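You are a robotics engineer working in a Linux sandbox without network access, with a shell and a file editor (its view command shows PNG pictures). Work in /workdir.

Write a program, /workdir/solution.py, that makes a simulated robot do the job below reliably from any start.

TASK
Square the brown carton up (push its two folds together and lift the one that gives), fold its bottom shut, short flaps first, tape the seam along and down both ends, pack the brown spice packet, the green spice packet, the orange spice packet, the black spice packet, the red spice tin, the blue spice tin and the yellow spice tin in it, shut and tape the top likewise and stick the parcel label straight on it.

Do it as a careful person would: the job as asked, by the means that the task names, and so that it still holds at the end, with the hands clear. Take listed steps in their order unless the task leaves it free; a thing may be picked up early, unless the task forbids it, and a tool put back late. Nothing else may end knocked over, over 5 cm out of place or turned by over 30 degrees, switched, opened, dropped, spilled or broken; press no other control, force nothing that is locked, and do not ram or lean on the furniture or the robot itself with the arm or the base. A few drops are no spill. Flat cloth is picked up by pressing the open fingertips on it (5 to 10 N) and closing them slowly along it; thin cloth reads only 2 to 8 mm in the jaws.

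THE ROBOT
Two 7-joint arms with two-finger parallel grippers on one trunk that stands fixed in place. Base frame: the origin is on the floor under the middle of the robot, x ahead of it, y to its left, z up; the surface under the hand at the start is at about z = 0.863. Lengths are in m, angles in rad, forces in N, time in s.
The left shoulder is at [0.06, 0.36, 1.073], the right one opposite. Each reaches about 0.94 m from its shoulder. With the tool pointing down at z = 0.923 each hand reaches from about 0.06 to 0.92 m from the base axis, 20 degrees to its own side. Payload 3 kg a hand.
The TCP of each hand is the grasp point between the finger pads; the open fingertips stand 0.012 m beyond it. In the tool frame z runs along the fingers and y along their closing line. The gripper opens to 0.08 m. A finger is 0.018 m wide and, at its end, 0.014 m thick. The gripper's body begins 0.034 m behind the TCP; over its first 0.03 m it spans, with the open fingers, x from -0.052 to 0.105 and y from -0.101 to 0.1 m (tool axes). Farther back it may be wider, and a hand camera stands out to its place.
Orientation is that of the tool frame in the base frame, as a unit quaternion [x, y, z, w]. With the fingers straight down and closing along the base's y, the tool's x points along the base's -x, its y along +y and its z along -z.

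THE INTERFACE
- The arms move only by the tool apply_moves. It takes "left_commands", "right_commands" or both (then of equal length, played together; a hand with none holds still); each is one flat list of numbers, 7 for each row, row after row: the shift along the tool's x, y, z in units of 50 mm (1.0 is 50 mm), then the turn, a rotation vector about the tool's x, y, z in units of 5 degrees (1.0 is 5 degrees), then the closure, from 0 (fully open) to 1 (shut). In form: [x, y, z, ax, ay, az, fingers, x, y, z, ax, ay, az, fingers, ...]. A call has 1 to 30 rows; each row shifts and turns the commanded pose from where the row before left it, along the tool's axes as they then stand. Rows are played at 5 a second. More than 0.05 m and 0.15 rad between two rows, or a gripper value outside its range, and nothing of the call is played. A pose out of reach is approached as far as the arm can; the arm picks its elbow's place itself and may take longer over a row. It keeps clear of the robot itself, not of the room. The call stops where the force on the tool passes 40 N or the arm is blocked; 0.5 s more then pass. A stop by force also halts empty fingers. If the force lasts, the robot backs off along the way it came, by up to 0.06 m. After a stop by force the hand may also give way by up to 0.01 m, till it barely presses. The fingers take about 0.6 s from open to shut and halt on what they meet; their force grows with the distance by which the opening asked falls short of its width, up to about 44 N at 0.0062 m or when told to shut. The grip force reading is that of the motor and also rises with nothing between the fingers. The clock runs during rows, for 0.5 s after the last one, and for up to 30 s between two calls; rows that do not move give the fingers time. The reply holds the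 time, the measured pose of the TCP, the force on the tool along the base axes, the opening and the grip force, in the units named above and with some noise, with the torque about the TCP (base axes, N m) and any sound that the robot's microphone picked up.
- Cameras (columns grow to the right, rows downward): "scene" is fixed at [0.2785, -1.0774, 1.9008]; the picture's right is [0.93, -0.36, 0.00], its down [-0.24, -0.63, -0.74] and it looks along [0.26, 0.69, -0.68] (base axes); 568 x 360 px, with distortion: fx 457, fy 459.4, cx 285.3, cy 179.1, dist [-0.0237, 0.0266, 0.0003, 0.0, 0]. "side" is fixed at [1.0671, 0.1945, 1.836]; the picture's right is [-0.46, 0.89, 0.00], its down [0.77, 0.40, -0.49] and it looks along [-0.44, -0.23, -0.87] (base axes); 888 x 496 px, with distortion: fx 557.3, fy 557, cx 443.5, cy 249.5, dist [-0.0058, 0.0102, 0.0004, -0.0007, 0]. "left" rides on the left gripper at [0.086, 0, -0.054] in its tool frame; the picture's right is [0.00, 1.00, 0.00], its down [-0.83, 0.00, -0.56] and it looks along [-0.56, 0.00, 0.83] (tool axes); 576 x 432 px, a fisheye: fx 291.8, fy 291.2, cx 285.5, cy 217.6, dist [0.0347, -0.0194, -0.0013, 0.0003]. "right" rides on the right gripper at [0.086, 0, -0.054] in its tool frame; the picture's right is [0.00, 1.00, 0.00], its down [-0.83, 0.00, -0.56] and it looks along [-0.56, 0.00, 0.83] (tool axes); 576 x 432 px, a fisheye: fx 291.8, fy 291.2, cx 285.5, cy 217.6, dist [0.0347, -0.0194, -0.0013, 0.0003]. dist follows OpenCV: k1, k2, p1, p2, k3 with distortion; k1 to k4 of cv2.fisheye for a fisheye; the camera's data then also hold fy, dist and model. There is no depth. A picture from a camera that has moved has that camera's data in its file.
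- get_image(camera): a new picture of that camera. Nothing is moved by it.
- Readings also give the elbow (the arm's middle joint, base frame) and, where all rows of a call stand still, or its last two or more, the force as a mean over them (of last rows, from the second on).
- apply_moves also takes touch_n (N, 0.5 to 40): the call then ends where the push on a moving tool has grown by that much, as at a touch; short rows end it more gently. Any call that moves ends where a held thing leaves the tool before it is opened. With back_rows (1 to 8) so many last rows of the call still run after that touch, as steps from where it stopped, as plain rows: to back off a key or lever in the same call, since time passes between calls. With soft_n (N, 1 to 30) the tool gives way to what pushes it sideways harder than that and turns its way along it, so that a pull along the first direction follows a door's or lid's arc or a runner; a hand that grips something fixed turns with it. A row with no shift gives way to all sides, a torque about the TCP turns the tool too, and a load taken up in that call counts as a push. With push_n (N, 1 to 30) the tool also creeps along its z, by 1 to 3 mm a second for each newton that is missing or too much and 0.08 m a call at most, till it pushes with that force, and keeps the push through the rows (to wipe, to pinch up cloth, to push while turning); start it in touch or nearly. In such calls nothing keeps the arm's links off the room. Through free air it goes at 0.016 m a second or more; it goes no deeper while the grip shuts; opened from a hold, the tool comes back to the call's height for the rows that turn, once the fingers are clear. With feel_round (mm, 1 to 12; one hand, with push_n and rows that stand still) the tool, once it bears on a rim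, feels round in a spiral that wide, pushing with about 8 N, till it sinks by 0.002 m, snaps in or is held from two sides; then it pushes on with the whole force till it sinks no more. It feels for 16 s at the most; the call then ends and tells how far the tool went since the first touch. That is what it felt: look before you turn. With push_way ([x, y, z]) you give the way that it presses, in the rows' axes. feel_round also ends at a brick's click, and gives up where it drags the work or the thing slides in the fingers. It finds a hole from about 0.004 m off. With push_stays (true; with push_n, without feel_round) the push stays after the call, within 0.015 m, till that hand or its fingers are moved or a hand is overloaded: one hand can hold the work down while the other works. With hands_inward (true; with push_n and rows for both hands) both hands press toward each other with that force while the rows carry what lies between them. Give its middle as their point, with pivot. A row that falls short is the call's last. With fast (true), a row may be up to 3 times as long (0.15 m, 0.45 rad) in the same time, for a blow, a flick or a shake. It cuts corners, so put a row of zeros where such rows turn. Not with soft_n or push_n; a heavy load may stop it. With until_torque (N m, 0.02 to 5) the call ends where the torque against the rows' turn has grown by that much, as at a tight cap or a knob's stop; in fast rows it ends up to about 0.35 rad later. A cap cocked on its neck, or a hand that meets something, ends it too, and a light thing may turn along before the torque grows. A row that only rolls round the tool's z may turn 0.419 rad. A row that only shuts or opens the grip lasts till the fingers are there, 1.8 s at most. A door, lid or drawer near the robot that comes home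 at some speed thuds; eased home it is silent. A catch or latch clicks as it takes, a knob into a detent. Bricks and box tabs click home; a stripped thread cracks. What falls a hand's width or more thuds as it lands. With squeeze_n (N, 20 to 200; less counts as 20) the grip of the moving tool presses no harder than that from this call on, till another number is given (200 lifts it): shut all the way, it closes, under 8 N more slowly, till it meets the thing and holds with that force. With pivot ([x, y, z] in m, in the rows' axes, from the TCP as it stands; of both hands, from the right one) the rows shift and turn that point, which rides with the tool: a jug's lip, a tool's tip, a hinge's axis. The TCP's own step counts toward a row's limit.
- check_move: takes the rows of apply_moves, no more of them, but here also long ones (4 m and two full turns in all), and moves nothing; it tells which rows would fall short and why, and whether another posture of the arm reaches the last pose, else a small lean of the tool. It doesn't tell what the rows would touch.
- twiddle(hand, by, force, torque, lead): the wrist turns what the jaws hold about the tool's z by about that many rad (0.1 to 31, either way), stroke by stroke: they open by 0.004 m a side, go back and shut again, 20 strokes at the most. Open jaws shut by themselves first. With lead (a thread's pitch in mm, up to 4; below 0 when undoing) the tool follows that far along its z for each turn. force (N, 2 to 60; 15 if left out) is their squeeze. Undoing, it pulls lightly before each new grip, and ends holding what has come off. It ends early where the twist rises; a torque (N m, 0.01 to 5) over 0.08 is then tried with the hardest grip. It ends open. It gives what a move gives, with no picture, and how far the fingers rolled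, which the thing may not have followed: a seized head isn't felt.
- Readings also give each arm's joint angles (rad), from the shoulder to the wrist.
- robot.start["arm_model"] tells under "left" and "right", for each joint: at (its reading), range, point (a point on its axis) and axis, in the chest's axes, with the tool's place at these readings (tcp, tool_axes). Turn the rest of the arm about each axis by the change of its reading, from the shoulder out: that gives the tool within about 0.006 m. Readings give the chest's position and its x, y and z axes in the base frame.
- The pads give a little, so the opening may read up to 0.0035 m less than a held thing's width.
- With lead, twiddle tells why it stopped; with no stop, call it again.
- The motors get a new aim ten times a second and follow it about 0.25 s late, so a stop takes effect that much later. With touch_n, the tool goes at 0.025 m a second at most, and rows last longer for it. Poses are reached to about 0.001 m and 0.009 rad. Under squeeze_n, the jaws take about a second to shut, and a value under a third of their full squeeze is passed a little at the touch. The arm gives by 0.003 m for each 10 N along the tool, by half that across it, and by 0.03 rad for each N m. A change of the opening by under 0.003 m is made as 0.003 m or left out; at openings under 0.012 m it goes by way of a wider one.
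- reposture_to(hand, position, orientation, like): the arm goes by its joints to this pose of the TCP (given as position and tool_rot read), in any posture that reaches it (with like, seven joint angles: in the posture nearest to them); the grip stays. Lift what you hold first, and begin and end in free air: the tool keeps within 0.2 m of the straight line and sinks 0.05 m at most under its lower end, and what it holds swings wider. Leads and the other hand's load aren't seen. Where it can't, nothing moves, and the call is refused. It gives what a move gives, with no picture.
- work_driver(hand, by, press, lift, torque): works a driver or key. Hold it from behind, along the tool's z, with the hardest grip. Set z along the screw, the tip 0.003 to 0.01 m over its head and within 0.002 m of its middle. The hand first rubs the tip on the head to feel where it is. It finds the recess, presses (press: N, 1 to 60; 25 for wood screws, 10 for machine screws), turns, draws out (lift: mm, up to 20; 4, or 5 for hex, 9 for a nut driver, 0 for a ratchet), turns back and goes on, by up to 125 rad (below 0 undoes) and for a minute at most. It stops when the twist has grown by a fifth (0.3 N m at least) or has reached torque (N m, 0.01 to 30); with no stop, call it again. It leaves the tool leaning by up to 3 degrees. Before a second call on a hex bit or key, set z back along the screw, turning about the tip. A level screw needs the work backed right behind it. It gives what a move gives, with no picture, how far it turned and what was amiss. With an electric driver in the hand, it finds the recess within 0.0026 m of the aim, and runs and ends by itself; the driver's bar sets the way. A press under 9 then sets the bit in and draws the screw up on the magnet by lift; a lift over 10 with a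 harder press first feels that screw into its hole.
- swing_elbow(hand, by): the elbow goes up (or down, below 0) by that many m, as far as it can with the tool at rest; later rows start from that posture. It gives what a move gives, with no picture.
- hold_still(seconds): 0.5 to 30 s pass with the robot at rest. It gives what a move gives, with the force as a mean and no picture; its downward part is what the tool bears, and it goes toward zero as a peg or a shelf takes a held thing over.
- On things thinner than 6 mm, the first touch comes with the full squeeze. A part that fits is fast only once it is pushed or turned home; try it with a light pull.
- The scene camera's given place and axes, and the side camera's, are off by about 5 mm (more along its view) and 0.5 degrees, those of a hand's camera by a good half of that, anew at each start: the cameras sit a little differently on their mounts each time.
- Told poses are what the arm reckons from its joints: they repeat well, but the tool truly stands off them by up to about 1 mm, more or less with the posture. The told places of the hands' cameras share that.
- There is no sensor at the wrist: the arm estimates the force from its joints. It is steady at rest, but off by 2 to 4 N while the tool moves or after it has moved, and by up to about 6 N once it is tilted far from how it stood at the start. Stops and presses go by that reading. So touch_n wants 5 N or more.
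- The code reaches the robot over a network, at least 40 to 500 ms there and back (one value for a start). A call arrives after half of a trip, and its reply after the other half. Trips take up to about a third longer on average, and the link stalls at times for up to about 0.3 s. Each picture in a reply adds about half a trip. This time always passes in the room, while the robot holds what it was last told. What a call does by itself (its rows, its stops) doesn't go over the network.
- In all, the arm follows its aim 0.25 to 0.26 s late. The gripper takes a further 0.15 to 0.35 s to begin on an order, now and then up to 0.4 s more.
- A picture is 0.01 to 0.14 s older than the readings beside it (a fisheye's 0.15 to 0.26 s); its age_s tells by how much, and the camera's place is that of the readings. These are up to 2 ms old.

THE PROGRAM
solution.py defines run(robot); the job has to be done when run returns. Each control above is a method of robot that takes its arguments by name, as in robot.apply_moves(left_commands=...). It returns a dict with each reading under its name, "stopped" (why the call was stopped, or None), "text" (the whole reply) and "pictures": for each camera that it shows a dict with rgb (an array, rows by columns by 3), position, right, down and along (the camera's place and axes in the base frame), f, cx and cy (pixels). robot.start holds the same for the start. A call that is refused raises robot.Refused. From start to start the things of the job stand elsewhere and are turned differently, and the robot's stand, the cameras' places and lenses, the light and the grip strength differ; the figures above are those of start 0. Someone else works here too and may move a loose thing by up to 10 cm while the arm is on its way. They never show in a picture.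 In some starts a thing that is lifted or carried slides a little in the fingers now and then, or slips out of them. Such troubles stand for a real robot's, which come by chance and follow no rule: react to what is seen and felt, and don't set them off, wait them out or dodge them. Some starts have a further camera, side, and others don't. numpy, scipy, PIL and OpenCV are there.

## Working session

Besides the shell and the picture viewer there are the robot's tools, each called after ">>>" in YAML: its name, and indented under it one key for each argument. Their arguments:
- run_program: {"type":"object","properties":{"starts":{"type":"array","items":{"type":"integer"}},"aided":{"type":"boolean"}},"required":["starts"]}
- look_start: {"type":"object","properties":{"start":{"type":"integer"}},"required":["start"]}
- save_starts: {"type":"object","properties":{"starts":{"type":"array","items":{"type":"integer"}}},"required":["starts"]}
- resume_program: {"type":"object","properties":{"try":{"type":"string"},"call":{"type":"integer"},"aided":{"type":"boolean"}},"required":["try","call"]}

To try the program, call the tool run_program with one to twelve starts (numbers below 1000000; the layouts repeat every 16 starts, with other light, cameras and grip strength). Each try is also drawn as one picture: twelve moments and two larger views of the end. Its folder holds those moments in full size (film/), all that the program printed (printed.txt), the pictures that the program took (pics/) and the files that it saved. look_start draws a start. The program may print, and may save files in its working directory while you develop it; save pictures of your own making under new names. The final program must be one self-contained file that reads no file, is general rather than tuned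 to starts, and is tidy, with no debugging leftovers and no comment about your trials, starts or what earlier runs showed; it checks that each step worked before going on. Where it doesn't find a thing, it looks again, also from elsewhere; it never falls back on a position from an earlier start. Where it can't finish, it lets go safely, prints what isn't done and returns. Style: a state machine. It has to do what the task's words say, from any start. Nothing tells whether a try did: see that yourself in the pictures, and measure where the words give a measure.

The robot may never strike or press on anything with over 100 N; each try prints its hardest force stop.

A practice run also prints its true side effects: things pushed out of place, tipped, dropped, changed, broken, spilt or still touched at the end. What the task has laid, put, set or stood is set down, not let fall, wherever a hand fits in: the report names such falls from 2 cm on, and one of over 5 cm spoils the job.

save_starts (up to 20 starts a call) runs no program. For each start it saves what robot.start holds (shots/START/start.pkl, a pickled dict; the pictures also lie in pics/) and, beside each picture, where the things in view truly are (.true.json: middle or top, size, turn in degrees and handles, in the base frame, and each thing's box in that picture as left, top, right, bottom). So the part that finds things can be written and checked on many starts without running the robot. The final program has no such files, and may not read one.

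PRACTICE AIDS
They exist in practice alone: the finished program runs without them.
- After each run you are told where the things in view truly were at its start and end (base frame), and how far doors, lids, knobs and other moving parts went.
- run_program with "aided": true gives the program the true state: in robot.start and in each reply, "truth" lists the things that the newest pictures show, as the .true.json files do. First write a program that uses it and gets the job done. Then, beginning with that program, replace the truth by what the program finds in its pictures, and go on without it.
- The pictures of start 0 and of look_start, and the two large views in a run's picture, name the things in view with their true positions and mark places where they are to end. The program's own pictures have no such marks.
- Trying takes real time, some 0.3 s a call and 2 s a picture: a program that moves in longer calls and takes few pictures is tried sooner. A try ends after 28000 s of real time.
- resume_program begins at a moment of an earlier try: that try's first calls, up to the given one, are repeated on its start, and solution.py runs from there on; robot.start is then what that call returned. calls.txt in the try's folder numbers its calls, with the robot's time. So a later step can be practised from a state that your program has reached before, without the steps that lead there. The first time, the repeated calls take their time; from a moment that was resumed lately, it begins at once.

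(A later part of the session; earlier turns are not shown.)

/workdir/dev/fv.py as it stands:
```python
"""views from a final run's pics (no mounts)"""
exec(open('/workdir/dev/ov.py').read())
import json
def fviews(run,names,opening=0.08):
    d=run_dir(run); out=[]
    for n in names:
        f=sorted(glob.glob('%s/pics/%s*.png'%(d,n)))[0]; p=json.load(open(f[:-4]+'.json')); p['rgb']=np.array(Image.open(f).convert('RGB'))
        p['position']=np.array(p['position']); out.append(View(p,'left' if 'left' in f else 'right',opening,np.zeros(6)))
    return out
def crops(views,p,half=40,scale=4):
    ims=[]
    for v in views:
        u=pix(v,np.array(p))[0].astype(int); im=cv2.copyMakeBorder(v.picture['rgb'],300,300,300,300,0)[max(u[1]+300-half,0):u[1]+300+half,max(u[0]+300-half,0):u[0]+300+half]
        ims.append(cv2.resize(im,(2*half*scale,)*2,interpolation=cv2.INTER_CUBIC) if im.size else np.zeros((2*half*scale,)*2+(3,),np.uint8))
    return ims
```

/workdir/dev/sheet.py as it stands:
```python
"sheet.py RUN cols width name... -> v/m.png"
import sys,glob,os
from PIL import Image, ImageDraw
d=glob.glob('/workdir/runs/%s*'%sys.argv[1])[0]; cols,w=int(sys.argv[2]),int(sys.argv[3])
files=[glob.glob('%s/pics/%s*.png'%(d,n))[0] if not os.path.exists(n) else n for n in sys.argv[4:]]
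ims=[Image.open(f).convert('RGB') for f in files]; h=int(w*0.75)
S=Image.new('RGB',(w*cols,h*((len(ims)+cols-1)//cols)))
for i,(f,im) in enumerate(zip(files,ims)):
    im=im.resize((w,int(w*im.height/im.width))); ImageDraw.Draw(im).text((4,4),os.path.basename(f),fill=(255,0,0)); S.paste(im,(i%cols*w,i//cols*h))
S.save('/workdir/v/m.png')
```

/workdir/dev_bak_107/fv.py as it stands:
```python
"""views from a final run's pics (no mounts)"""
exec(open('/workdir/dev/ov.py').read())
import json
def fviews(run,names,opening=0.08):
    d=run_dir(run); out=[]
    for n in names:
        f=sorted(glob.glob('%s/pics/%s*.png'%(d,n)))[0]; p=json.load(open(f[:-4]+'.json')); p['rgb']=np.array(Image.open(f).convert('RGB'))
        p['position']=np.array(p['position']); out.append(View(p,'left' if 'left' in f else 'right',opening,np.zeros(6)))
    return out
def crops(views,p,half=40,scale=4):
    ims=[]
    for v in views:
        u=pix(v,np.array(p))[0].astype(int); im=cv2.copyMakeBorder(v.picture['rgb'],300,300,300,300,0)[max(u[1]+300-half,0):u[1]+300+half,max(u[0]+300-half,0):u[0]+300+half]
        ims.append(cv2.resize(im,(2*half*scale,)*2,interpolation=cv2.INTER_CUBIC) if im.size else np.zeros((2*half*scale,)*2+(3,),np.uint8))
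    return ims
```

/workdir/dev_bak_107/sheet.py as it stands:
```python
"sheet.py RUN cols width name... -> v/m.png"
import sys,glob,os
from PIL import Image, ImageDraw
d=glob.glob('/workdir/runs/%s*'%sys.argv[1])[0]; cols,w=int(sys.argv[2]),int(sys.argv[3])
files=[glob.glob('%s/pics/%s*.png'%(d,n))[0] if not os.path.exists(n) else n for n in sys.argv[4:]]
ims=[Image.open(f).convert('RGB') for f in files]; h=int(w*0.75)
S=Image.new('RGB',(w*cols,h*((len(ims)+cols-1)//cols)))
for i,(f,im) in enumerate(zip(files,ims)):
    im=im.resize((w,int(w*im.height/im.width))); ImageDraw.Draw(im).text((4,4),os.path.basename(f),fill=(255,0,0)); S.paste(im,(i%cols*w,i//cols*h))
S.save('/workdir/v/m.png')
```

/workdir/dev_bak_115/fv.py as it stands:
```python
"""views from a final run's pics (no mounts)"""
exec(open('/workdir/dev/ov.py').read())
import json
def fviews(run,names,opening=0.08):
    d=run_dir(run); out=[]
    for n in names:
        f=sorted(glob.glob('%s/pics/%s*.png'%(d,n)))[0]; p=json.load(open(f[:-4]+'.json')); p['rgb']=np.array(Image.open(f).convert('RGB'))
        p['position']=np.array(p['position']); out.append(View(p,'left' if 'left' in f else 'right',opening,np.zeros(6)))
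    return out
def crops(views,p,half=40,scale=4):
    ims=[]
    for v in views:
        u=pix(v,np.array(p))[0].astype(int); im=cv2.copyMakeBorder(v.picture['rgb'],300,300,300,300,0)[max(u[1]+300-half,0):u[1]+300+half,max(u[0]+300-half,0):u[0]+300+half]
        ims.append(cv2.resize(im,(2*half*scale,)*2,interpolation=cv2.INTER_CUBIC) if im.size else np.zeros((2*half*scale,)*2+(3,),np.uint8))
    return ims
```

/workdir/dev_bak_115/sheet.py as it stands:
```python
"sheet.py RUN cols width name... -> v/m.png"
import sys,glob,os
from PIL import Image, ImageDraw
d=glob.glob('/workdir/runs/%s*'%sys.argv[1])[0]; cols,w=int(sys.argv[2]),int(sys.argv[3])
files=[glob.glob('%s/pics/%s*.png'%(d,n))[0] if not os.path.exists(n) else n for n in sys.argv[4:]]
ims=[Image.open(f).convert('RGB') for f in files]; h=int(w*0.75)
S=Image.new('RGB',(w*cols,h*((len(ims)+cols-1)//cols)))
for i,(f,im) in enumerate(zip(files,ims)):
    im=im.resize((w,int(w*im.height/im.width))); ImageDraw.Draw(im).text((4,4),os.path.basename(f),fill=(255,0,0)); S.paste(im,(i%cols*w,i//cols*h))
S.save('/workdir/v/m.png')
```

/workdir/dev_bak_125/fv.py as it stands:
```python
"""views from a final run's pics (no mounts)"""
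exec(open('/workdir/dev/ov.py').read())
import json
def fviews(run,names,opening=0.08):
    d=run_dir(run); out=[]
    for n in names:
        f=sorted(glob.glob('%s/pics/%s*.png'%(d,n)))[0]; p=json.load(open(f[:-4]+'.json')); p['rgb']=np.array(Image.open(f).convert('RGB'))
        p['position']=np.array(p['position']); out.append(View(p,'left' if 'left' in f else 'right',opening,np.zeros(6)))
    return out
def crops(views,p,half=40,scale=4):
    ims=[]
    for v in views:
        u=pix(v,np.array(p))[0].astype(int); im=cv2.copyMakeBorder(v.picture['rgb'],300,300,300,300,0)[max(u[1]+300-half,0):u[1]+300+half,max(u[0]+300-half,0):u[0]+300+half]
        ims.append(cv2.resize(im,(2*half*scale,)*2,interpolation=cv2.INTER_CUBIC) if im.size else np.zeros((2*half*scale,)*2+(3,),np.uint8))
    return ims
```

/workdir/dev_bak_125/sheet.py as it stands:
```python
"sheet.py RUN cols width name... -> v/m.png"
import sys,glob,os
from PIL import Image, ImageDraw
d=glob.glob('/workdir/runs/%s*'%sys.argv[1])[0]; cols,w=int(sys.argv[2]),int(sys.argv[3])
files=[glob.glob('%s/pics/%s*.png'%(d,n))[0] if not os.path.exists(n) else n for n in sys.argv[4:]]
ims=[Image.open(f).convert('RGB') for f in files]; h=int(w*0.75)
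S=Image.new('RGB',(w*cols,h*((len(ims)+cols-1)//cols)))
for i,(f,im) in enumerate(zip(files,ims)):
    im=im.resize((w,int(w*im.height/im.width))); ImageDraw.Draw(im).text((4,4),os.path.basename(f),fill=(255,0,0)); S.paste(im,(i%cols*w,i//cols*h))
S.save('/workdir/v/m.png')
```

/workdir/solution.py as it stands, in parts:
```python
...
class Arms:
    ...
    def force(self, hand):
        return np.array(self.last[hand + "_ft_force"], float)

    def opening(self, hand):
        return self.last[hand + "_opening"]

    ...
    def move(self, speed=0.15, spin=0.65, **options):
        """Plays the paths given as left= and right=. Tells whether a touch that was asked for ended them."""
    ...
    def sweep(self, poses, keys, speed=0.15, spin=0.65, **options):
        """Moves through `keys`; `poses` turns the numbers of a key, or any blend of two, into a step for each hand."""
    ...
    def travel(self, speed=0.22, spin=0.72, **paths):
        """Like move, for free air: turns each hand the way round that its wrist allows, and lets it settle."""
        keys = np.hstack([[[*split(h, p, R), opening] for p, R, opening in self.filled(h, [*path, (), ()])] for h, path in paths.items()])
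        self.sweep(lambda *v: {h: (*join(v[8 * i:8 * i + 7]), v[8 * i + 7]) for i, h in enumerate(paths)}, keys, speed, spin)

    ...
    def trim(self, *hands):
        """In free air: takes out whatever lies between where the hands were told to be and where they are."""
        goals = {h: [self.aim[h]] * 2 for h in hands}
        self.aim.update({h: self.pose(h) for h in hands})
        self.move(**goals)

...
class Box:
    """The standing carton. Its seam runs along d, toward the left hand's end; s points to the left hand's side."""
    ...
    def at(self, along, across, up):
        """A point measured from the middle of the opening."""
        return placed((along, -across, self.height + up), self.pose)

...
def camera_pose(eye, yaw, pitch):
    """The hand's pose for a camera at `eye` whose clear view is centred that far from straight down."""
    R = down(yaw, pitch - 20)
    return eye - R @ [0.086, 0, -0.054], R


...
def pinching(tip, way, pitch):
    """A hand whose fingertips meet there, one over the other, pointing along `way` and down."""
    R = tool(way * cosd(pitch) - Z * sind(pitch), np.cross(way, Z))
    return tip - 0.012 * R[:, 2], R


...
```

```bash
cd /workdir; cat dev/a_motion.py
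```

```text
"""Squares a flat carton up, shuts and tapes its bottom, packs the spices, shuts and tapes its top and labels it.

The job is a state machine (class Job). Each state does one step, checks it and names the next:

    survey -> clear <-> slide
              clear -> square -> stand -> place -> fold -> tape -> flip     (the bottom)
              place <-> pack                                                (once for each item)
              place -> fold -> tape -> label -> smooth -> tidy -> done      (the top)

When a state meets trouble, the hands set down what they hold and draw clear; the state then looks anew and begins again.
Things are found by fitting their shapes to the pictures of the two hand cameras. Lengths are in m, angles in degrees.
"""
import collections
import contextlib
import functools
import itertools
import math
import numpy as np
import cv2
from scipy.optimize import least_squares, minimize
from scipy.spatial.transform import Rotation

X, Y, Z = np.eye(3)
HANDS = ("left", "right")
SIDE = {"left": 1, "right": -1}
SHOULDER = {"left": np.array([0.06, 0.36, 1.073]), "right": np.array([0.06, -0.36, 1.073])}
TABLE = 0.863


# ---------------------------------------------------------------- motion


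def sind(a):
    return math.sin(math.radians(a))


def cosd(a):
    return math.cos(math.radians(a))


def unit(v):
    v = np.asarray(v, float)
    return v / np.linalg.norm(v)


def turn(axis, deg):
    return Rotation.from_rotvec(unit(axis) * math.radians(deg)).as_matrix()


def tool(along, camera):
    """Tool axes with the fingers pointing along `along` and the camera on the side `camera`."""
    z = unit(along)
    x = unit(np.asarray(camera, float) - z * np.dot(camera, z))
    return np.column_stack([x, np.cross(z, x), z])


def down(yaw=0.0, pitch=0.0):
    """Tool axes with the fingers pointing down, leaned away from the camera's side by `pitch`."""
    return turn(Z, yaw) @ turn(Y, -pitch) @ tool(-Z, -X)


def wrap(deg, middle=0.0, period=360.0):
    return (deg - middle + period / 2) % period - period / 2 + middle


def heading(v):
    return math.degrees(math.atan2(v[1], v[0]))


def easy_yaw(hand, p):
    """The yaw at which the last joint stands in the middle of its range."""
    return heading(p - SHOULDER[hand]) + (-45 if hand == "left" else 45)


def split(hand, p, R):
    """A pose as seven numbers that can be blended without passing the wrist's limit: place, tilt and yaw."""
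    axis = np.cross(-Z, R[:, 2])
    tilt = axis / max(np.linalg.norm(axis), 1e-9) * math.acos(np.clip(-R[2, 2], -1, 1))
    camera = Rotation.from_rotvec(-tilt).apply(R[:, 0])
    return np.array([*p, *tilt, wrap(heading(-camera), easy_yaw(hand, p))])


def join(v):
    return np.array(v[:3]), Rotation.from_rotvec(v[3:6]).as_matrix() @ down(v[6])


def duration(a, b, speed, spin):
    """Seconds from one pose to another. Near the table the hand sinks slowly enough to stop in time."""
    sinking = (a[0][2] - b[0][2]) / 0.08 if b[0][2] < TABLE + 0.25 else 0
    return max(np.linalg.norm(b[0] - a[0]) / speed, Rotation.from_matrix(a[1].T @ b[1]).magnitude() / spin, sinking)


class Trouble(Exception):
    """A step did not go as planned."""


class Slipped(Trouble):
    """The jaws have lost what they held."""


class Arms:
    """Plays paths on one or both hands and keeps track of what they were last told.

    A path is a list of steps (position, axes, opening); what is None or left out stays as it is."""

    def __init__(self, robot):
        self.robot, self.last = robot, robot.start
        self.told_opening = {h: min(self.opening(h), 0.08) for h in HANDS}
        self.aim = {h: self.pose(h) for h in HANDS}
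        self.heard, self.loaded = "", ()

    def pose(self, hand):
        return np.array(self.last[hand + "_position"], float), Rotation.from_quat(self.last[hand + "_tool_rot"]).as_matrix()

    def force(self, hand):
        return np.array(self.last[hand + "_ft_force"], float)

    def opening(self, hand):
        return self.last[hand + "_opening"]

    def filled(self, hand, path):
        steps = [(*self.aim[hand], self.told_opening[hand])]
        for step in path:
            steps.append(tuple(old if new is None else new for old, new in itertools.zip_longest(steps[-1], step)))
        return [(np.asarray(p, float), R, opening) for p, R, opening in steps]

    def move(self, speed=0.15, spin=0.65, **options):
        """Plays the paths given as left= and right=. Tells whether a touch that was asked for ended them."""
        paths = {h: self.filled(h, options.pop(h)) for h in HANDS if h in options}
        rows = {h: [] for h in paths}
        for legs in zip(*(zip(path, path[1:]) for path in paths.values())):
            n = max(1, math.ceil(5 * max(duration(a, b, speed, spin) for a, b in legs) - 1e-6))
            for h, ((p, R, _), (q, Q, opening)) in zip(paths, legs):
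                step = Rotation.from_matrix(R.T @ Q).as_rotvec() / n
                for _ in range(n):
                    rows[h].append([*(R.T @ (q - p) / n / 0.05), *np.degrees(step) / 5, np.clip(1 - opening / 0.08, 0, 1)])
                    R = R @ Rotation.from_rotvec(step).as_matrix()
        for i in range(0, len(rows[next(iter(rows))]), 30):
            self.last = self.robot.apply_moves(**{h + "_commands": np.ravel(rows[h][i:i + 30]).tolist() for h in rows}, **options)
            self.heard += " ".join(line for line in self.last["text"].splitlines() if "heard" in line)
            if self.last["stopped"]:
                break
        stopped = self.last["stopped"]
        short = "push_n" not in options and any(np.linalg.norm(self.pose(h)[0] - path[-1][0]) > 0.02 for h, path in paths.items())
        for h, path in paths.items():
            self.aim[h] = self.pose(h) if stopped or short or "push_n" in options else path[-1][:2]
            self.told_opening[h] = path[-1][2]
        if stopped and "as much as was asked" in stopped:
            return True
        if stopped and "left the tool" in stopped:
            self.loaded = tuple(h for h in self.loaded if f"({h} hand)" not in stopped)
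            raise Slipped("the held thing has slipped out")
        if stopped or short:
            raise Trouble(stopped or "a pose was out of reach")
        return False

    def wait(self, seconds):
        self.last = self.robot.hold_still(seconds=seconds)

    def sweep(self, poses, keys, speed=0.15, spin=0.65, **options):
        """Moves through `keys`; `poses` turns the numbers of a key, or any blend of two, into a step for each hand."""
        keys = np.array(keys, float).reshape(len(keys), -1)
        steps = [poses(*keys[0])]
        for a, b in zip(keys, keys[1:]):
            fine = [poses(*key) for key in np.linspace(a, b, 9)]
            seconds = 8 * max(duration(u[h], v[h], speed, spin) for u, v in zip(fine, fine[1:]) for h in u)
            steps += [poses(*key) for key in np.linspace(a, b, max(1, math.ceil(seconds * 5.05)) + 1)[1:]]
        return self.move(speed, spin, **{h: [step[h] for step in steps] for h in steps[0]}, **options)

    def travel(self, speed=0.22, spin=0.72, **paths):
        """Like move, for free air: turns each hand the way round that its wrist allows, and lets it settle."""
        keys = np.hstack([[[*split(h, p, R), opening] for p, R, opening in self.filled(h, [*path, (), ()])] for h, path in paths.items()])
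        self.sweep(lambda *v: {h: (*join(v[8 * i:8 * i + 7]), v[8 * i + 7]) for i, h in enumerate(paths)}, keys, speed, spin)

    def press_down(self, hand, newtons):
        """Keeps up that push until the hand is next moved. The arm gives, so its aim then lies below where it stands."""
        self.move(**{hand: [()] * 10}, push_n=newtons, push_way=(self.aim[hand][1].T @ -Z).tolist(), push_stays=True)
        p, R = self.pose(hand)
        self.aim[hand] = p - 0.00092 * newtons * Z, R

    def raise_elbow(self, hand):
        """An elbow that has sagged gets in the other arm's way, winds the shoulder up and makes the wrist's housing dip."""
        p, R = self.pose(hand)
        sideways = unit(np.cross(p - 0.21 * R[:, 2] - SHOULDER[hand], Z))
        if abs((self.last[hand + "_elbow"] - SHOULDER[hand]) @ sideways) > 0.03:
            self.last = self.robot.swing_elbow(hand=hand, by=0.15)

    def reposture(self, hand, p, R):
        """Goes to that pose by the joints, into the usual posture with the elbow on top."""
        swing, roll = SIDE[hand] * np.radians([-heading(p - 0.21 * R[:, 2] - SHOULDER[hand]), split(hand, p, R)[6] - easy_yaw(hand, p)])
        like = [swing, -0.3, 0, 2, 0, 1.3, roll - 0.785]
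        with contextlib.suppress(self.robot.Refused):
            self.last = self.robot.reposture_to(hand=hand, position=p.tolist(), orientation=Rotation.from_matrix(R).as_quat().tolist(),
                                                like=np.round(like, 3).tolist())
            self.aim[hand] = self.pose(hand)

    def unwind(self, hand):
        """High over the table: sets the elbow back on top where the joints of the upper arm have wound up."""
        if abs(self.last[hand + "_joint angles"][2]) > 0.4 and self.aim[hand][0][2] > TABLE + 0.27:
            self.reposture(hand, *self.aim[hand])

    def at_joint_end(self, hand):
        return abs(np.transpose(self.robot.start["arm_model"][hand]["range"]) - self.last[hand + "_joint angles"]).min() < 0.06

    def trim(self, *hands):
        """In free air: takes out whatever lies between where the hands were told to be and where they are."""
        goals = {h: [self.aim[h]] * 2 for h in hands}
        self.aim.update({h: self.pose(h) for h in hands})
        self.move(**goals)

    def shut(self, *hands, newtons=200):
        self.move(**{h: [(None, None, 0.0)] * 5 for h in hands}, squeeze_n=newtons)

    def check_grip(self, hand, least):
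        if self.opening(hand) < least:
            self.loaded = ()
            raise Slipped("there is nothing in the fingers")

    def lower(self):
        """Lowers the load until it stands on something."""
        depth = min(self.aim[h][0][2] for h in self.loaded) - TABLE - 0.02
        self.move(**{h: [(self.aim[h][0] - depth * Z,)] for h in self.loaded}, touch_n=6)
        self.loaded = ()
```

```bash
cd /workdir; sed -n 1,330p dev/d_job.py
```

```text
# ---------------------------------------------------------------- poses of the hands at the carton

# The height of the upper long creases: bottom up on the open top flaps, and upright on the shut bottom.
CREASE = {"bottom": 0.187, "top": 0.103}


class Box:
    """The standing carton. Its seam runs along d, toward the left hand's end; s points to the left hand's side."""

    def __init__(self, pose, height):
        self.pose, self.height = np.array(pose, float), height
        self.d = turn(Z, pose[2]) @ X
        self.s = np.cross(self.d, Z)

    def at(self, along, across, up):
        """A point measured from the middle of the opening."""
        return placed((along, -across, self.height + up), self.pose)

    def stands_at(self, goal, slack=1.5):
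        return math.dist(self.pose[:2], goal[:2]) < 0.01 * slack and abs(self.pose[2] - goal[2]) < 3 * slack

    def pinch(self, k, up):
        """Fingers astride the upper edge of a short flap. Each hand keeps to its own side, so that the arms don't meet."""
        return self.at(k * HALF_L, k * 0.02, FLAP - 0.004 + up), tool(-Z * cosd(10) - k * self.s * sind(10), k * self.s)

    def short_flap(self, k, inside, up):
        """Open hand at one end, with its inner fingertip that far inside the wall and over the crease."""
        tilt = 0 if k > 0 else np.interp(up, [0.05, 0.1], [0, 14])
        R = tool(-Z * cosd(tilt) + k * self.d * sind(tilt), k * self.s)
        inward = R[:, 1] * np.sign(R[:, 1] @ (-k * self.d))
        return self.at(k * (HALF_L - inside), 0, up - 0.0035) - 0.047 * inward - 0.012 * R[:, 2], R, 0.08

    def long_flap(self, k, inside, up, along=0.0):
        """Open hand at one side, with both fingertips that far inside the wall and over the crease."""
        R = tool(-Z * cosd(30) - k * self.s * sind(30), k * self.s)
        return self.at(along, k * (HALF_W - inside), up) - R @ [-0.009, 0, 0.012], R, 0.08

    def corner(self, k, end, gap, up):
        """Open fingers astride an upright edge, that far from its two walls."""
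        outward = unit(end * self.d + k * self.s)
        return self.at(end * 0.1215, k * HALF_W, up + 0.012) + (1.414 * gap - 0.031) * outward, tool(-Z, outward), 0.08

    def astride(self, up, opening):
        """One fingertip on each long flap, near the left hand's end of the seam."""
        R = tool(-Z * cosd(20) - self.d * sind(20), self.d)
        return self.at(0.075, 0, up) - R @ [0.009, 0, 0.012], R, opening

    def roller(self, along, up, lean, across=0.0):
        """The hand that has the gun's roller there, with the handle leading by `lean`."""
        ex, ey = -Z * cosd(lean) - self.d * sind(lean), -self.d * cosd(lean) + Z * sind(lean)
        G = np.column_stack([ex, ey, np.cross(ex, ey)])
        return self.at(along, across, up) + G @ (GUN_GRIP - ROLLER), G @ GUN_TOOL

    def gun_aside(self, along, height):
        """The hand on the right of the carton, that high over the table, with the gun on its edge and level."""
        return self.at(along, -0.27, height - self.height), self.roller(0, 0, 90)[1]

    def ends(self):
        """Places from which each hand's camera sees one end wall and the top."""
        return {h: (self.at(0.225 * k, 0.2 * k, 0.15), self.pose[2] + 35 + 90 * k, 45) for h, k in SIDE.items()}

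    def tape_seen(self, near, far):
        """Every 2 cm up one end, along the seam and down the other: how much stronger, redder or glossier it is than beside it."""
        def gain(view, along, up):
            across = np.array([[self.at(along, s, up) for s in row]
                               for row in ((-0.012, -0.004, 0.004, 0.012), (-0.05, -0.04, 0.04, 0.05))])
            on, beside = view.sample(view.saturation + np.log(view.value + 0.02) / 2 - view.hue / 80, across).mean(1)
            return np.nan_to_num(on - beside)
        return ([gain(far, -0.1235, up) for up in (-0.03, -0.012)] + [gain(near, 0.1235, up) for up in (-0.012, -0.03)]
                + [max(gain(view, along, 0.003) for view in (far, near)) for along in np.linspace(-0.11, 0.11, 12)])

    def flank(self, k, gap, height, roll, tilt):
        """Open fingertips against a long wall, at that height over the table."""
        R = tool(-k * self.s, turn(self.s, roll) @ -Z) @ turn(Y, tilt)
        return self.at(0, k * (0.089 + gap + 0.009 * abs(sind(tilt))), height - self.height) - 0.012 * R[:, 2], R, 0.08

    def inside(self, lane, along, height):
        """The hand within the carton, in one of the two lanes that its camera leaves it. Leaning gets it farther along."""
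        tilt = np.interp(along, [-0.022, -0.016, 0.016, 0.028], [-4, 0, 0, 15])
        return self.at(along, lane * 0.027, height - self.height), tool(-Z * cosd(tilt) + self.d * sind(tilt), -lane * self.s)


def camera_pose(eye, yaw, pitch):
    """The hand's pose for a camera at `eye` whose clear view is centred that far from straight down."""
    R = down(yaw, pitch - 20)
    return eye - R @ [0.086, 0, -0.054], R


def above(hand, p, R, height):
    """The pose at that height over the table that is nearest to this one."""
    return reachable(hand, np.array([*p[:2], TABLE + height]), R), R


def eased(R):
    """These axes with 25 degrees of lean at most: a hand in line with its forearm would spin the wrist as it travels."""
    lean = math.degrees(math.acos(min(-R[2, 2], 1)))
    return turn(np.cross(R[:, 2], -Z), lean - 25) @ R if lean > 25 else R


def pinching(tip, way, pitch):
    """A hand whose fingertips meet there, one over the other, pointing along `way` and down."""
    R = tool(way * cosd(pitch) - Z * sind(pitch), np.cross(way, Z))
    return tip - 0.012 * R[:, 2], R


# ---------------------------------------------------------------- the job

TASK = ("square the carton up", "fold the bottom shut", "tape the bottom", *(f"pack the {name} item" for name in ITEMS),
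        "fold the top shut", "tape the top", "stick the label on straight", "see that the tape gun is in its place")
MOST_ATTEMPTS, MOST_VISITS = 12, 36
# Places of the cameras, each as (eye, yaw, pitch).
LOOKOUTS = [
    {"left": ((0.40, 0.24, 1.33), 0, 3), "right": ((0.40, -0.28, 1.33), 0, 3)},
    {"left": ((0.62, 0.20, 1.29), 0, 22), "right": ((0.58, -0.40, 1.29), 0, 16)},
    {"left": ((0.55, 0.36, 1.29), -100, 11), "right": ((0.55, -0.42, 1.29), 100, 11)},
    {"left": ((0.72, 0.42, 1.25), -60, 12), "right": ((0.50, -0.58, 1.27), 20, 20)},
]
BESIDE = {"left": ((0.53, 0.31, 1.33), -90, 42), "right": ((0.53, -0.31, 1.33), 90, 42)}
# The agreement from which a shape counts as seen.
SEEN = 0.14
# The tape gun is heavy, so it travels low, by way of this place over the bare table.
GATE = np.array([0.5, -0.32, TABLE + 0.11])
# The places in each lane in turn: the end that an item goes to, and how far from the middle its inner side is pushed.
SLOTS = {1: [(-1, 0.07), (1, 0.073), (1, 0.029)], -1: [(-1, 0.066), (1, 0.066)]}


class Job:
    """The state machine. Each state is a method that returns the next state's name, or raises Trouble."""

    def __init__(self, robot):
        self.robot, self.arms, self.room = robot, Arms(robot), Room()
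        self.state, self.side, self.attempt = "survey", "bottom", 0
        self.done, self.packed, self.lifted = set(), set(), set()
        self.mounts, self.views, self.doubted = dict.fromkeys(HANDS, np.zeros(6)), [], {}
        self.path = self.tube = self.box = self.gun_home = self.put_back = None
        self.slots = {lane: list(slots) for lane, slots in SLOTS.items()}

    def run(self):
        visits = collections.Counter()
        while self.state != "done":
            step = self.state, self.side, len(self.packed)
            visits[step] += 1
            if self.attempt >= MOST_ATTEMPTS or visits[step] > MOST_VISITS:
                break
            try:
                self.state, self.attempt = getattr(self, self.state)(), 0
            except (Trouble, self.robot.Refused) as trouble:
                print(f"{self.state}: {trouble}")
                self.attempt += 1
                self.let_go()
        if left_over := [step for step in TASK if step not in self.done]:
            print("Not done: " + "; ".join(left_over) + ".")

    def let_go(self):
        """Sets down what the hands hold, and draws them clear."""
        arms = self.arms

        def back_off(hand):
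            p, R = arms.aim[hand]
            back = p - 0.04 * R[:, 2]
            arms.move(**{hand: [(None, None, min(arms.opening(hand) + 0.015, 0.08))] * 3 + [(back,)]}, speed=0.06)

        def rise(hand):
            p, R = arms.aim[hand]
            arms.move(**{hand: [above(hand, p, R, max(p[2] - TABLE, 0.28))]})

        def untangle(hand):
            p = arms.aim[hand][0]
            if arms.at_joint_end(hand):
                arms.reposture(hand, *above(hand, p, down(easy_yaw(hand, p)), 0.35))

        def attempt(action, *hands):
            arms.aim = {h: arms.pose(h) for h in HANDS}
            with contextlib.suppress(Trouble, self.robot.Refused):
                action(*hands)

        for action in (self.put_back, self.put_back, arms.lower):
            if arms.loaded:
                attempt(action)
        arms.loaded = ()
        for action, hand in itertools.product((back_off, rise, untangle), HANDS):
            attempt(action, hand)

    def both(self, path, **options):
        return self.arms.move(**{h: path(k) for h, k in SIDE.items()}, **options)

    # ------------------------------------------------------------ looking

    def view(self, hand):
        picture = self.robot.get_image(camera=hand)["pictures"][hand]
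        return View(picture, hand, self.arms.opening(hand), self.mounts[hand])

    def look(self, places):
        self.arms.travel(**{h: [(*camera_pose(*place), 0.08)] for h, place in places.items()})
        views = [self.view(h) for h in places]
        for h in places:
            self.arms.unwind(h)
        return views

    def find(self, views, names, least=SEEN):
        """Notes where these things are, and returns those that the views don't show.

        Of two items that fit one place, the likelier has it. One that another has fallen onto need not show."""
        room, missing = self.room, list(names)
        for view in views:
            view.screen = room.at.get("open")

        def best_fit(name):
            return likeliest(views, name, [(form, parts, room.region(name, form, missing)) for form, parts in forms(name).items()
                                           if form == name or name in self.lifted])

        for group in ([name for name in names if name not in ITEMS], [name for name in names if name in ITEMS]):
            for name, (pose, score, form) in sorted({name: best_fit(name) for name in group}.items(), key=lambda fit: -fit[1][1]):
                known = [other for other in room.items() if other not in missing]
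                if room.is_under(name, known):
                    missing.remove(name)
                    continue
                if any(math.dist(pose[:2], room.at[other][:2]) < 0.03 for other in known):
                    pose, score, form = best_fit(name)
                if score > least * (1 if name in ITEMS else 1.3):
                    room.at[name], room.form[name] = pose, form
                    missing.remove(name)
        return missing

    def find_again(self, hand, names, least=SEEN):
        """Looks for these things with one hand's camera, and with the other's too unless they show that clearly.

        Repeated trouble calls for more views."""
        self.views = views = []
        for places in LOOKOUTS:
            views += self.look({hand: places[hand]})
            if len(views) >= (4 if self.attempt > 1 else 2) and not (names := self.find(views, names, least)):
                return
        [other] = set(HANDS) - {hand}
        views += [view for places in (*LOOKOUTS[:3], BESIDE) for view in self.look({other: places[other]})]
        if names := self.find(views, names):
            raise Trouble("can't find: " + ", ".join(names))

    def confirm(self, hand, name, within, least=1.7 * SEEN):
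        """Measures a thing anew from where the hand is.

        Glare can hide it from close by, so its place stands once it has been doubted and then found there again from afar."""
        known = self.room.at[name]
        pose, score = refine([self.view(hand)], forms(name)[self.room.form[name]], known)
        if score > least and math.dist(pose[:2], known[:2]) < within:
            return pose
        if name in self.doubted and math.dist(self.doubted[name][:2], known[:2]) < 0.01:
            return known
        self.doubted[name] = known
        raise Trouble(f"not where it was: {name}")

    def find_carton(self, shapes, near, first=BESIDE):
        """The pose of the carton and the key of the shape that fits it best."""
        self.views = views = []
        for places in (first, LOOKOUTS[0]):
            views += self.look(places)
            fits = [(*refine(views, shape, np.array(near, float), 0.03), key) for key, shape in shapes.items()]
            if max(fit[1] for fit in fits) < 2 * SEEN:
                where = np.linalg.norm(AREA[..., :2] - near[:2], axis=-1) < 0.2
                fits += [(*search(views, shape, near[2] + np.arange(-81, 91, 9), where), key) for key, shape in shapes.items()]
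            pose, score, key = max(fits, key=lambda fit: fit[1])
            if score > 1.5 * SEEN:
                return pose, key
        raise Trouble("can't find the carton")

    def find_box(self, *angles, first=BESIDE):
        """Measures the standing carton anew, and returns the one of these angles that its long flaps are nearest to."""
        height = CREASE[self.side]
        pose, angle = self.find_carton({angle: standing(height, angle) for angle in angles}, np.array([*self.box.pose, 0]), first)
        self.box, self.room.at["open"] = Box(pose[:3], height), pose[:3]
        return angle

    def survey(self):
        """Measures the cameras' mounts, the table and all things on it."""
        room, views = self.room, []
        for places in LOOKOUTS:
            views += self.look(places)
            if len(views) < 6:
                continue
            self.mounts = find_mounts(views)
            room.corner = table_corner(views)
            missing = self.find(views, ("flat", *FIXED, *ITEMS))
            if not missing:
                room.at["flat"], self.gun_home = slotted_end(views, room.at["flat"]), room.at["gun"]
                return "clear"
        raise Trouble("can't find: " + ", ".join(missing))

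    # ------------------------------------------------------------ handling items

    def pick(self, name, for_packing):
        """Takes an item up with the left hand, and returns the grasp."""
        arms, room = self.arms, self.room
        p, R, opening = room.grasp(name, room.at[name], for_packing)
        if arms.aim["left"][0][2] < TABLE + 0.28:
            arms.move(left=[above("left", *arms.aim["left"], 0.3)])
        arms.unwind("left")
        arms.travel(left=[(*above("left", p - 0.1 * R[:, 2], R, 0.25), opening), (p - 0.08 * R[:, 2],)])
        arms.raise_elbow("left")
        pose = self.confirm("left", name, 0.025)
        twist = turn(Z, 0 if room.is_round(name) else wrap(pose[2] - room.at[name][2], 0, 180))
        p, R = twist @ (p - [*room.at[name][:2], 0]) + [*pose[:2], 0], twist @ R
        room.at[name] = np.array([*pose[:2], room.at[name][2] + heading(twist @ X)])
        arms.aim["left"] = arms.pose("left")
        arms.move(left=[(p - 0.07 * R[:, 2], R), (p - 0.04 * R[:, 2],)])
        if arms.move(left=[(p,)], touch_n=8):
            raise Trouble(f"the hand met something on its way to the {name} item")
        if not self.attempt:  # In the hand's shadow an item may not show at all.
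            self.confirm("left", name, 0.015, 0.7 * SEEN)
        arms.shut("left", newtons=20)
        arms.check_grip("left", 0.03)
        self.lifted.add(name)
        arms.loaded, self.put_back = ("left",), functools.partial(self.set_down, p, R, opening)
        arms.move(left=[(p - 0.08 * R[:, 2],)], speed=0.08)
        return p, R, opening

    def set_down(self, p, R, opening):
        """Carries the held item to that pose of the hand."""
        arms, (start, held) = self.arms, self.arms.aim["left"]
        arms.check_grip("left", 0.03)
        height = p[2] - TABLE + (0.224 if "open" in self.room.at else np.interp(R[2, 2], [-0.9, -0.6], [0.079, 0.1]))
        hover = p - 0.08 * R[:, 2]
        way = [(start, held), (0.3 * start + 0.7 * hover, eased(held)), (hover, eased(R)), (hover, R)]
        arms.travel(left=[*(above("left", *pose, height) for pose in way), (hover,), (p - 0.03 * R[:, 2],)])
        arms.move(left=[(p + 0.001 * Z,)], touch_n=8)
        arms.loaded = ()
        arms.move(left=[(None, None, opening)] * 4 + [(hover,), above("left", hover, R, 0.25)])

    def park(self, name, path=None):
```

```bash
cd /workdir; sed -n 915,1010p dev/d_job.py; cat runs/125_start114/printed.txt | tail -30; sed -n '485,505p' runs/125_start114/calls.txt | cut -c1-250
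```

```text
        for reach in np.arange(inner - 0.014, end * behind + 0.008, -0.008)[::-1]:
            along = min(reach, 0.016)
            arms.move(left=[(*box.inside(lane, end * along, 0.041), 2 * (reach - along))] * 2, speed=0.04, spin=0.4)
            if arms.force("left")[2] - free > 6:
                return False
        return True

    # ------------------------------------------------------------ the label

    def label(self):
        """Peels the label off by its overhanging end, and lays it lengthwise on the top, far end first."""
        arms, room = self.arms, self.room
        if self.attempt:
            self.find_box(90)
            self.find_again("right", ["feeder"])
        p, R = camera_pose(placed((-0.18, 0, 0.33), room.at["feeder"]), room.at["feeder"][2], 32)
        arms.travel(left=[camera_pose(*BESIDE["left"])], right=[(reachable("right", p, R), R, 0.08)])
        box, feeder = self.box, self.confirm("right", "feeder", 0.02)
        way = turn(Z, feeder[2]) @ X

        def peeling(ahead, up, pitch, opening):
            return *pinching(placed((ahead - 0.044, 0, 0.075 + up), feeder), way, pitch), opening

        arms.travel(right=[peeling(-0.02, 0.2, 55, 0.04), peeling(-0.02, 0.04, 55, 0.04)])
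        arms.trim("right")
        arms.move(right=[peeling(-0.02, 0, 52, 0.04), peeling(0, 0, 49, 0.04), (), ()], speed=0.04, spin=0.3)
        arms.move(right=[peeling(0, 0, 49, 0.02)] * 3 + [peeling(0.002, 0.01, 49, 0.02), peeling(0.006, 0.02, 49, 0.02)], speed=0.03)
        arms.shut("right")
        with contextlib.suppress(Slipped):  # The label is too thin for the jaws to tell.
            arms.move(right=[peeling(0.006, 0.12, 49, 0)], speed=0.04)
        arms.move(right=[peeling(0, 0.2, 49, 0)], speed=0.04)
        view = self.view("right")
        if np.nanmean(view.sample(view.likeness("dark"), placed(lattice(0, 0.05, -0.03, 0.03, 0.075, 0.075, 0.01), feeder)[None])) < 0.5:
            raise Trouble("the label has stayed on its feeder")
        far, way = box.at(-0.052, -0.04, 0.002), -box.d

        def laying(back, up, pitch):
            return {"right": pinching(far - back * way + up * Z, way, pitch)}

        arms.travel(right=[laying(0.059, 0.15, 45)["right"]], speed=0.15)
        arms.trim("right")
        arms.sweep(laying, [(0.059, 0.15, 45), (0.059, 0.083, 45), (0.078, 0.06, 45), (0.087, 0.042, 45),
                            (0.0915, 0.028, 48), (0.092, 0.024, 50)], speed=0.03)
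        arms.move(right=[(None, None, 0.014)] * 4)
        arms.sweep(laying, [(0.092, 0.024, 50), (0.12, 0.03, 50), (0.13, 0.08, 60)], speed=0.03)
        self.find_label()
        return "smooth"

    def find_label(self):
        self.find_box(90)
        pose, score = refine(self.views, SHAPES["label"], np.array([*self.box.at(0.005, -0.04, 0)[:2], self.box.pose[2]]), 0.02)
        if score < 2 * SEEN:
            raise Trouble("the label is not on the carton")
        return pose

    def smooth(self):
        """Presses the label down from end to end, and sees that it lies straight."""
        arms, box = self.arms, self.box
        arms.travel(right=[(box.at(-0.04, -0.04, 0.1), tool(-Z, box.d), 0.03)])
        for along in (-0.04, -0.01, 0.02, 0.05):
            arms.move(right=[(arms.aim["right"][0] + 0.012 * Z,), (box.at(along, -0.04, 0.028),)])
            if not arms.move(right=[(box.at(along, -0.04, 0.002),)], speed=0.012, touch_n=9):
                raise Trouble("the hand did not meet the carton")
        arms.move(right=[(arms.aim["right"][0] + 0.15 * Z,)])
        if abs(self.find_label()[2] - self.box.pose[2]) < 8:
            self.done.add("stick the label on straight")
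        return "tidy"

    def tidy(self):
        """Slides the tape gun back to its own place, if it had to be shifted."""
        self.bring_gun(self.gun_home)
        self.done.add("see that the tape gun is in its place")
        return "done"


def run(robot):
    Job(robot).run()
flip: the hands do not bear on the carton
pack: the held thing has slipped out
pack: the held thing has slipped out
tape: the held thing has slipped out
label: the label is not on the carton
label: not where it was: feeder
label: the label is not on the carton
label: the label is not on the carton
label: the label is not on the carton
label: the label is not on the carton
label: the label is not on the carton
label: the label is not on the carton
label: the label is not on the carton
label: the label is not on the carton
label: the label is not on the carton
label: the label is not on the carton
Not done: stick the label on straight; see that the tape gun is in its place.
485 1255.3 s get_image
486 1261.6 s apply_moves
487 1262.8 s apply_moves
488 1265.9 s apply_moves
489 1268.5 s apply_moves
490 1270.8 s apply_moves
491 1274.2 s apply_moves
492 1277.2 s apply_moves
493 1277.6 s get_image
494 1283.4 s apply_moves
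495 1284.7 s apply_moves
496 1290.9 s apply_moves
497 1292.8 s apply_moves
498 1296.6 s apply_moves
499 1299.7 s apply_moves
500 1300.0 s get_image
501 1300.5 s get_image
502 1303.1 s apply_moves
503 1305.3 s apply_moves
504 1306.4 s apply_moves
505 1307.4 s apply_moves
```

```bash
cd /workdir; cat dev/state110.py; python3 dev/state110.py 125_start114 > /tmp/st.txt; cat /tmp/st.txt; cat /tmp/probe2.txt 2>/dev/null | head -40; ls runs/125_start114; ls runs/125_start114/film
```

```text
exec(open('/workdir/dev/fv.py').read())
import sys
run=sys.argv[1]; d=run_dir(run)
fs=[f.split('/')[-1][:-5] for f in sorted(glob.glob(d+'/pics/*.json')) if '/000_' not in f][:6]
vs=fviews(run,fs); M=find_mounts(vs)
job=Job.__new__(Job); job.room=room=Room(); job.lifted=set(); room.corner=table_corner(vs); job.find(vs,FIXED)
print('def restored(robot):\n    job=Job(robot); room=job.room')
print('    room.corner=%r'%(tuple(map(float,room.corner)),))
print('    room.at={k:np.array(v) for k,v in %r.items()}; room.form={k:k for k in room.at}'%{k:np.round(v,4).tolist() for k,v in room.at.items()})
print('    job.mounts={k:np.array(v) for k,v in %r.items()}'%{k:np.round(v,5).tolist() for k,v in M.items()})
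print('    job.gun_home=room.at["gun"]\n    return job')
def restored(robot):
    job=Job(robot); room=job.room
    room.corner=(0.24402263267673643, 0.4047628376488078, 2.0)
    room.at={k:np.array(v) for k,v in {'gun': [0.5543, -0.4457, 9.4236], 'leaflet': [0.8424, -0.1322, -1.8877], 'feeder': [0.7491, -0.5889, 0.8629]}.items()}; room.form={k:k for k in room.at}
    job.mounts={k:np.array(v) for k,v in {'left': [0.00269, 0.00304, 0.00474, 0.00145, 0.00078, -0.00213], 'right': [0.00093, 0.00178, -0.00417, 0.00191, 0.00214, -0.00399]}.items()}
    job.gun_home=room.at["gun"]
    return job
def run(robot):
    job=restored(robot); arms=job.arms; job.side="top"; job.box=box=Box((0.539,0.02,176),0.103); job.room.at["open"]=box.pose
    job.packed=set(ITEMS); job.done=set(TASK[:11]); job.lifted={"gun"}; job.state="tape"; job.attempt=1
    def log(name):
        f=getattr(job,name)
        def logged(*a):
            print(name,[x for x in a[:1] if isinstance(x,str)],job.room.at["gun"].round(3).tolist(),job.room.form["gun"],len(job.views))
            f(*a); robot.get_image(camera="scene")
        setattr(job,name,logged)
    for n in "drag slide_gun tip_gun lower_handle turn_gun_over take_gun".split(): log(n)
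    robot.get_image(camera="scene")
    job.let_go()
    job.run()
calls.txt
film
film.png
pics
printed.txt
solution.py
00_0s.png
01_62s.png
02_137s.png
03_202s.png
04_331s.png
05_467s.png
06_724s.png
07_1007s.png
08_1262s.png
09_1476s.png
10_1818s.png
11_2123s.png
```

```bash
cd /workdir; cat > /tmp/probe3.txt <<'EOF'
def run(robot):
    job=restored(robot); arms=job.arms; job.side="top"; job.box=box=Box((0.541,0.017,176),0.103); job.room.at["open"]=box.pose
    arms.told_opening["right"]=0
    far, way = box.at(-0.052, -0.04, 0.002), -box.d
    def laying(back, up, pitch):
        return {"right": pinching(far - back * way + up * Z, way, pitch)}
    def snap():
        robot.get_image(camera="left"); robot.get_image(camera="right"); print(arms.opening("right"), arms.force("right"), arms.last["right_grip_force"])
    arms.travel(right=[laying(0.059, 0.15, 45)["right"]], speed=0.15)
    arms.trim("right")
    arms.travel(left=[camera_pose(np.array([0.55,0.24,1.05]),-90,70)])
    snap()
    keys=[(0.059, 0.15, 45), (0.059, 0.083, 45), (0.078, 0.06, 45), (0.087, 0.042, 45), (0.0915, 0.028, 48), (0.092, 0.024, 50)]
    for a,b in zip(keys,keys[1:]):
        arms.sweep(laying,[a,b],speed=0.03); snap()
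    arms.move(right=[(None, None, 0.014)] * 4); snap()
    keys=[(0.092, 0.024, 50), (0.12, 0.03, 50), (0.13, 0.08, 60)]
    for a,b in zip(keys,keys[1:]):
        arms.sweep(laying,[a,b],speed=0.03); snap()
EOF
cat dev/[a-y]_*.py /tmp/st.txt /tmp/probe3.txt > solution.py
```

```text
(no output)
```

>>> resume_program:
  try: "125_start114"
  call: 493

```text
start 114: the program ran to its end; ended at 1316 s after 29 calls; force stops 0; side effects: none; picture: runs/126_start114/film.png
truly, at the start (base frame, m): brown carton middle [0.689, -0.019, 0.865], turned -90.0 degrees; spice packet middle [0.726, 0.163, 0.882], turned -81.0 degrees; brown carton inside top [0.644, -0.019, 0.951], turned -90.0 degrees; spice packet middle [0.905, 0.152, 0.882], turned -33.0 degrees; spice packet middle [0.818, 0.232, 0.882], turned -5.0 degrees; spice packet middle [0.631, 0.358, 0.882], turned -154.0 degrees; spice tin middle [0.589, 0.224, 0.882], turned 125.0 degrees; spice tin middle [0.443, 0.212, 0.882], turned -155.0 degrees; spice tin middle [0.667, 0.278, 0.882], turned -15.0 degrees; parcel label middle [0.746, -0.591, 0.938], turned -89.0 degrees; brown carton back bottom flap middle [0.596, -0.19, 0.875], turned to 0.0 degrees (shut 90.0, open 0.0); brown carton right bottom flap middle [0.601, -0.225, 0.868], turned to -0.0 degrees (shut 90.0, open 0.0); brown carton back wall middle [0.69, -0.189, 0.875], turned to 178.0 degrees (shut 90.0, open 0.0); brown carton front bottom flap middle [0.595, -0.02, 0.865], turned to 0.0 degrees (shut 90.0, open 0.0); brown carton right wall middle [0.69, -0.224, 0.868], turned to 2.0 degrees (shut 90.0, open 0.0); brown carton left bottom flap middle [0.598, 0.015, 0.872], turned to 0.0 degrees (shut 90.0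, open 0.0)
truly, at the end (base frame, m): brown carton middle [0.533, -0.07, 0.915], turned 175.0 degrees; spice packet middle [0.634, 0.054, 0.889], turned 93.0 degrees; brown carton inside top [0.539, 0.017, 0.871], turned 175.0 degrees; spice packet middle [0.446, 0.069, 0.889], turned 82.0 degrees; spice packet middle [0.492, 0.064, 0.889], turned 82.0 degrees; spice packet middle [0.556, 0.058, 0.887], turned -94.0 degrees; spice tin middle [0.628, -0.014, 0.89], turned 97.0 degrees; spice tin middle [0.448, -0.001, 0.89], turned 165.0 degrees; spice tin middle [0.538, -0.007, 0.886], turned -60.0 degrees; parcel label middle [0.532, -0.024, 0.968], turned -95.0 degrees; brown carton right top flap middle [0.46, 0.024, 0.962], turned to 90.0 degrees (shut 90.0, open 0.0); brown carton front top flap middle [0.536, -0.027, 0.966], turned to 90.2 degrees (shut 90.0, open 0.0); brown carton back top flap middle [0.54, 0.06, 0.966], turned to 90.2 degrees (shut 90.0, open 0.0); brown carton right wall middle [0.417, 0.026, 0.915], turned to 89.0 degrees (shut 90.0, open 0.0); brown carton back wall middle [0.544, 0.103, 0.915], turned to 91.0 degrees (shut 90.0, open 0.0); brown carton left top flap middle [0.616, 0.01, 0.962], turned to 90.0 degrees (shut 90.0, open 0.0)
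truly, parts that move: brown carton back bottom flap turns from 90 (shut) to 0 (open) degrees: 0 at the start, -1.1 to 90.3 on the way, 90 at the end; brown carton right bottom flap turns from 90 (shut) to 0 (open) degrees: -0 at the start, -1.4 to 118.5 on the way, 89.7 at the end; brown carton back wall turns from 90 (shut) to 0 (open) degrees: 178 at the start, 89.5 to 178 on the way, 91 at the end; brown carton front bottom flap turns from 90 (shut) to 0 (open) degrees: 0 at the start, 0 to 90.3 on the way, 90 at the end; brown carton right wall turns from 90 (shut) to 0 (open) degrees: 2 at the start, 2 to 131 on the way, 89 at the end; brown carton left bottom flap turns from 90 (shut) to 0 (open) degrees: 0 at the start, -0.5 to 120.2 on the way, 89.7 at the end; brown carton left wall turns from 90 (shut) to 0 (open) degrees: 2 at the start, 2 to 131 on the way, 89 at the end; brown carton right top flap turns from 90 (shut) to 0 (open) degrees: -0 at the start, -0.3 to 119.6 on the way, 90 at the end
0.0004 [ 1.4  3.3 -4. ] 38.5
0.0004 [ 1.5  1.7 -2.2] 38.8
0.0004 [ 0.6  1.8 -2.8] 38.8
0.0004 [ 0.9  2.7 -3.4] 39.2
0.0004 [ 2.   1.8 -3.1] 38.8
0.0004 [ 0.   3.6 -2.7] 38.6
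0.0144 [ 0.3  3.5 -3. ] 0.1
0.0144 [ 0.8  2.4 -3.6] 0.1
0.0144 [ 0.8  1.1 -3.5] 0.0
```

```bash
cd /workdir; ls runs/126_start114/pics | grep png | tr '\n' ' '; cat runs/126_start114/printed.txt; python3 dev/sheet.py 126_start114 3 520 $(ls runs/126_start114/pics/*_left.png | tail -9)
```

```text
546_right.png 550_left.png 551_right.png 553_left.png 554_right.png 556_left.png 557_right.png 559_left.png 560_right.png 562_left.png 563_right.png 565_left.png 566_right.png 568_left.png 569_right.png 571_left.png 572_right.png 574_left.png 575_right.png 0.0004 [ 1.4  3.3 -4. ] 38.5
0.0004 [ 1.5  1.7 -2.2] 38.8
0.0004 [ 0.6  1.8 -2.8] 38.8
0.0004 [ 0.9  2.7 -3.4] 39.2
0.0004 [ 2.   1.8 -3.1] 38.8
0.0004 [ 0.   3.6 -2.7] 38.6
0.0144 [ 0.3  3.5 -3. ] 0.1
0.0144 [ 0.8  2.4 -3.6] 0.1
0.0144 [ 0.8  1.1 -3.5] 0.0
```

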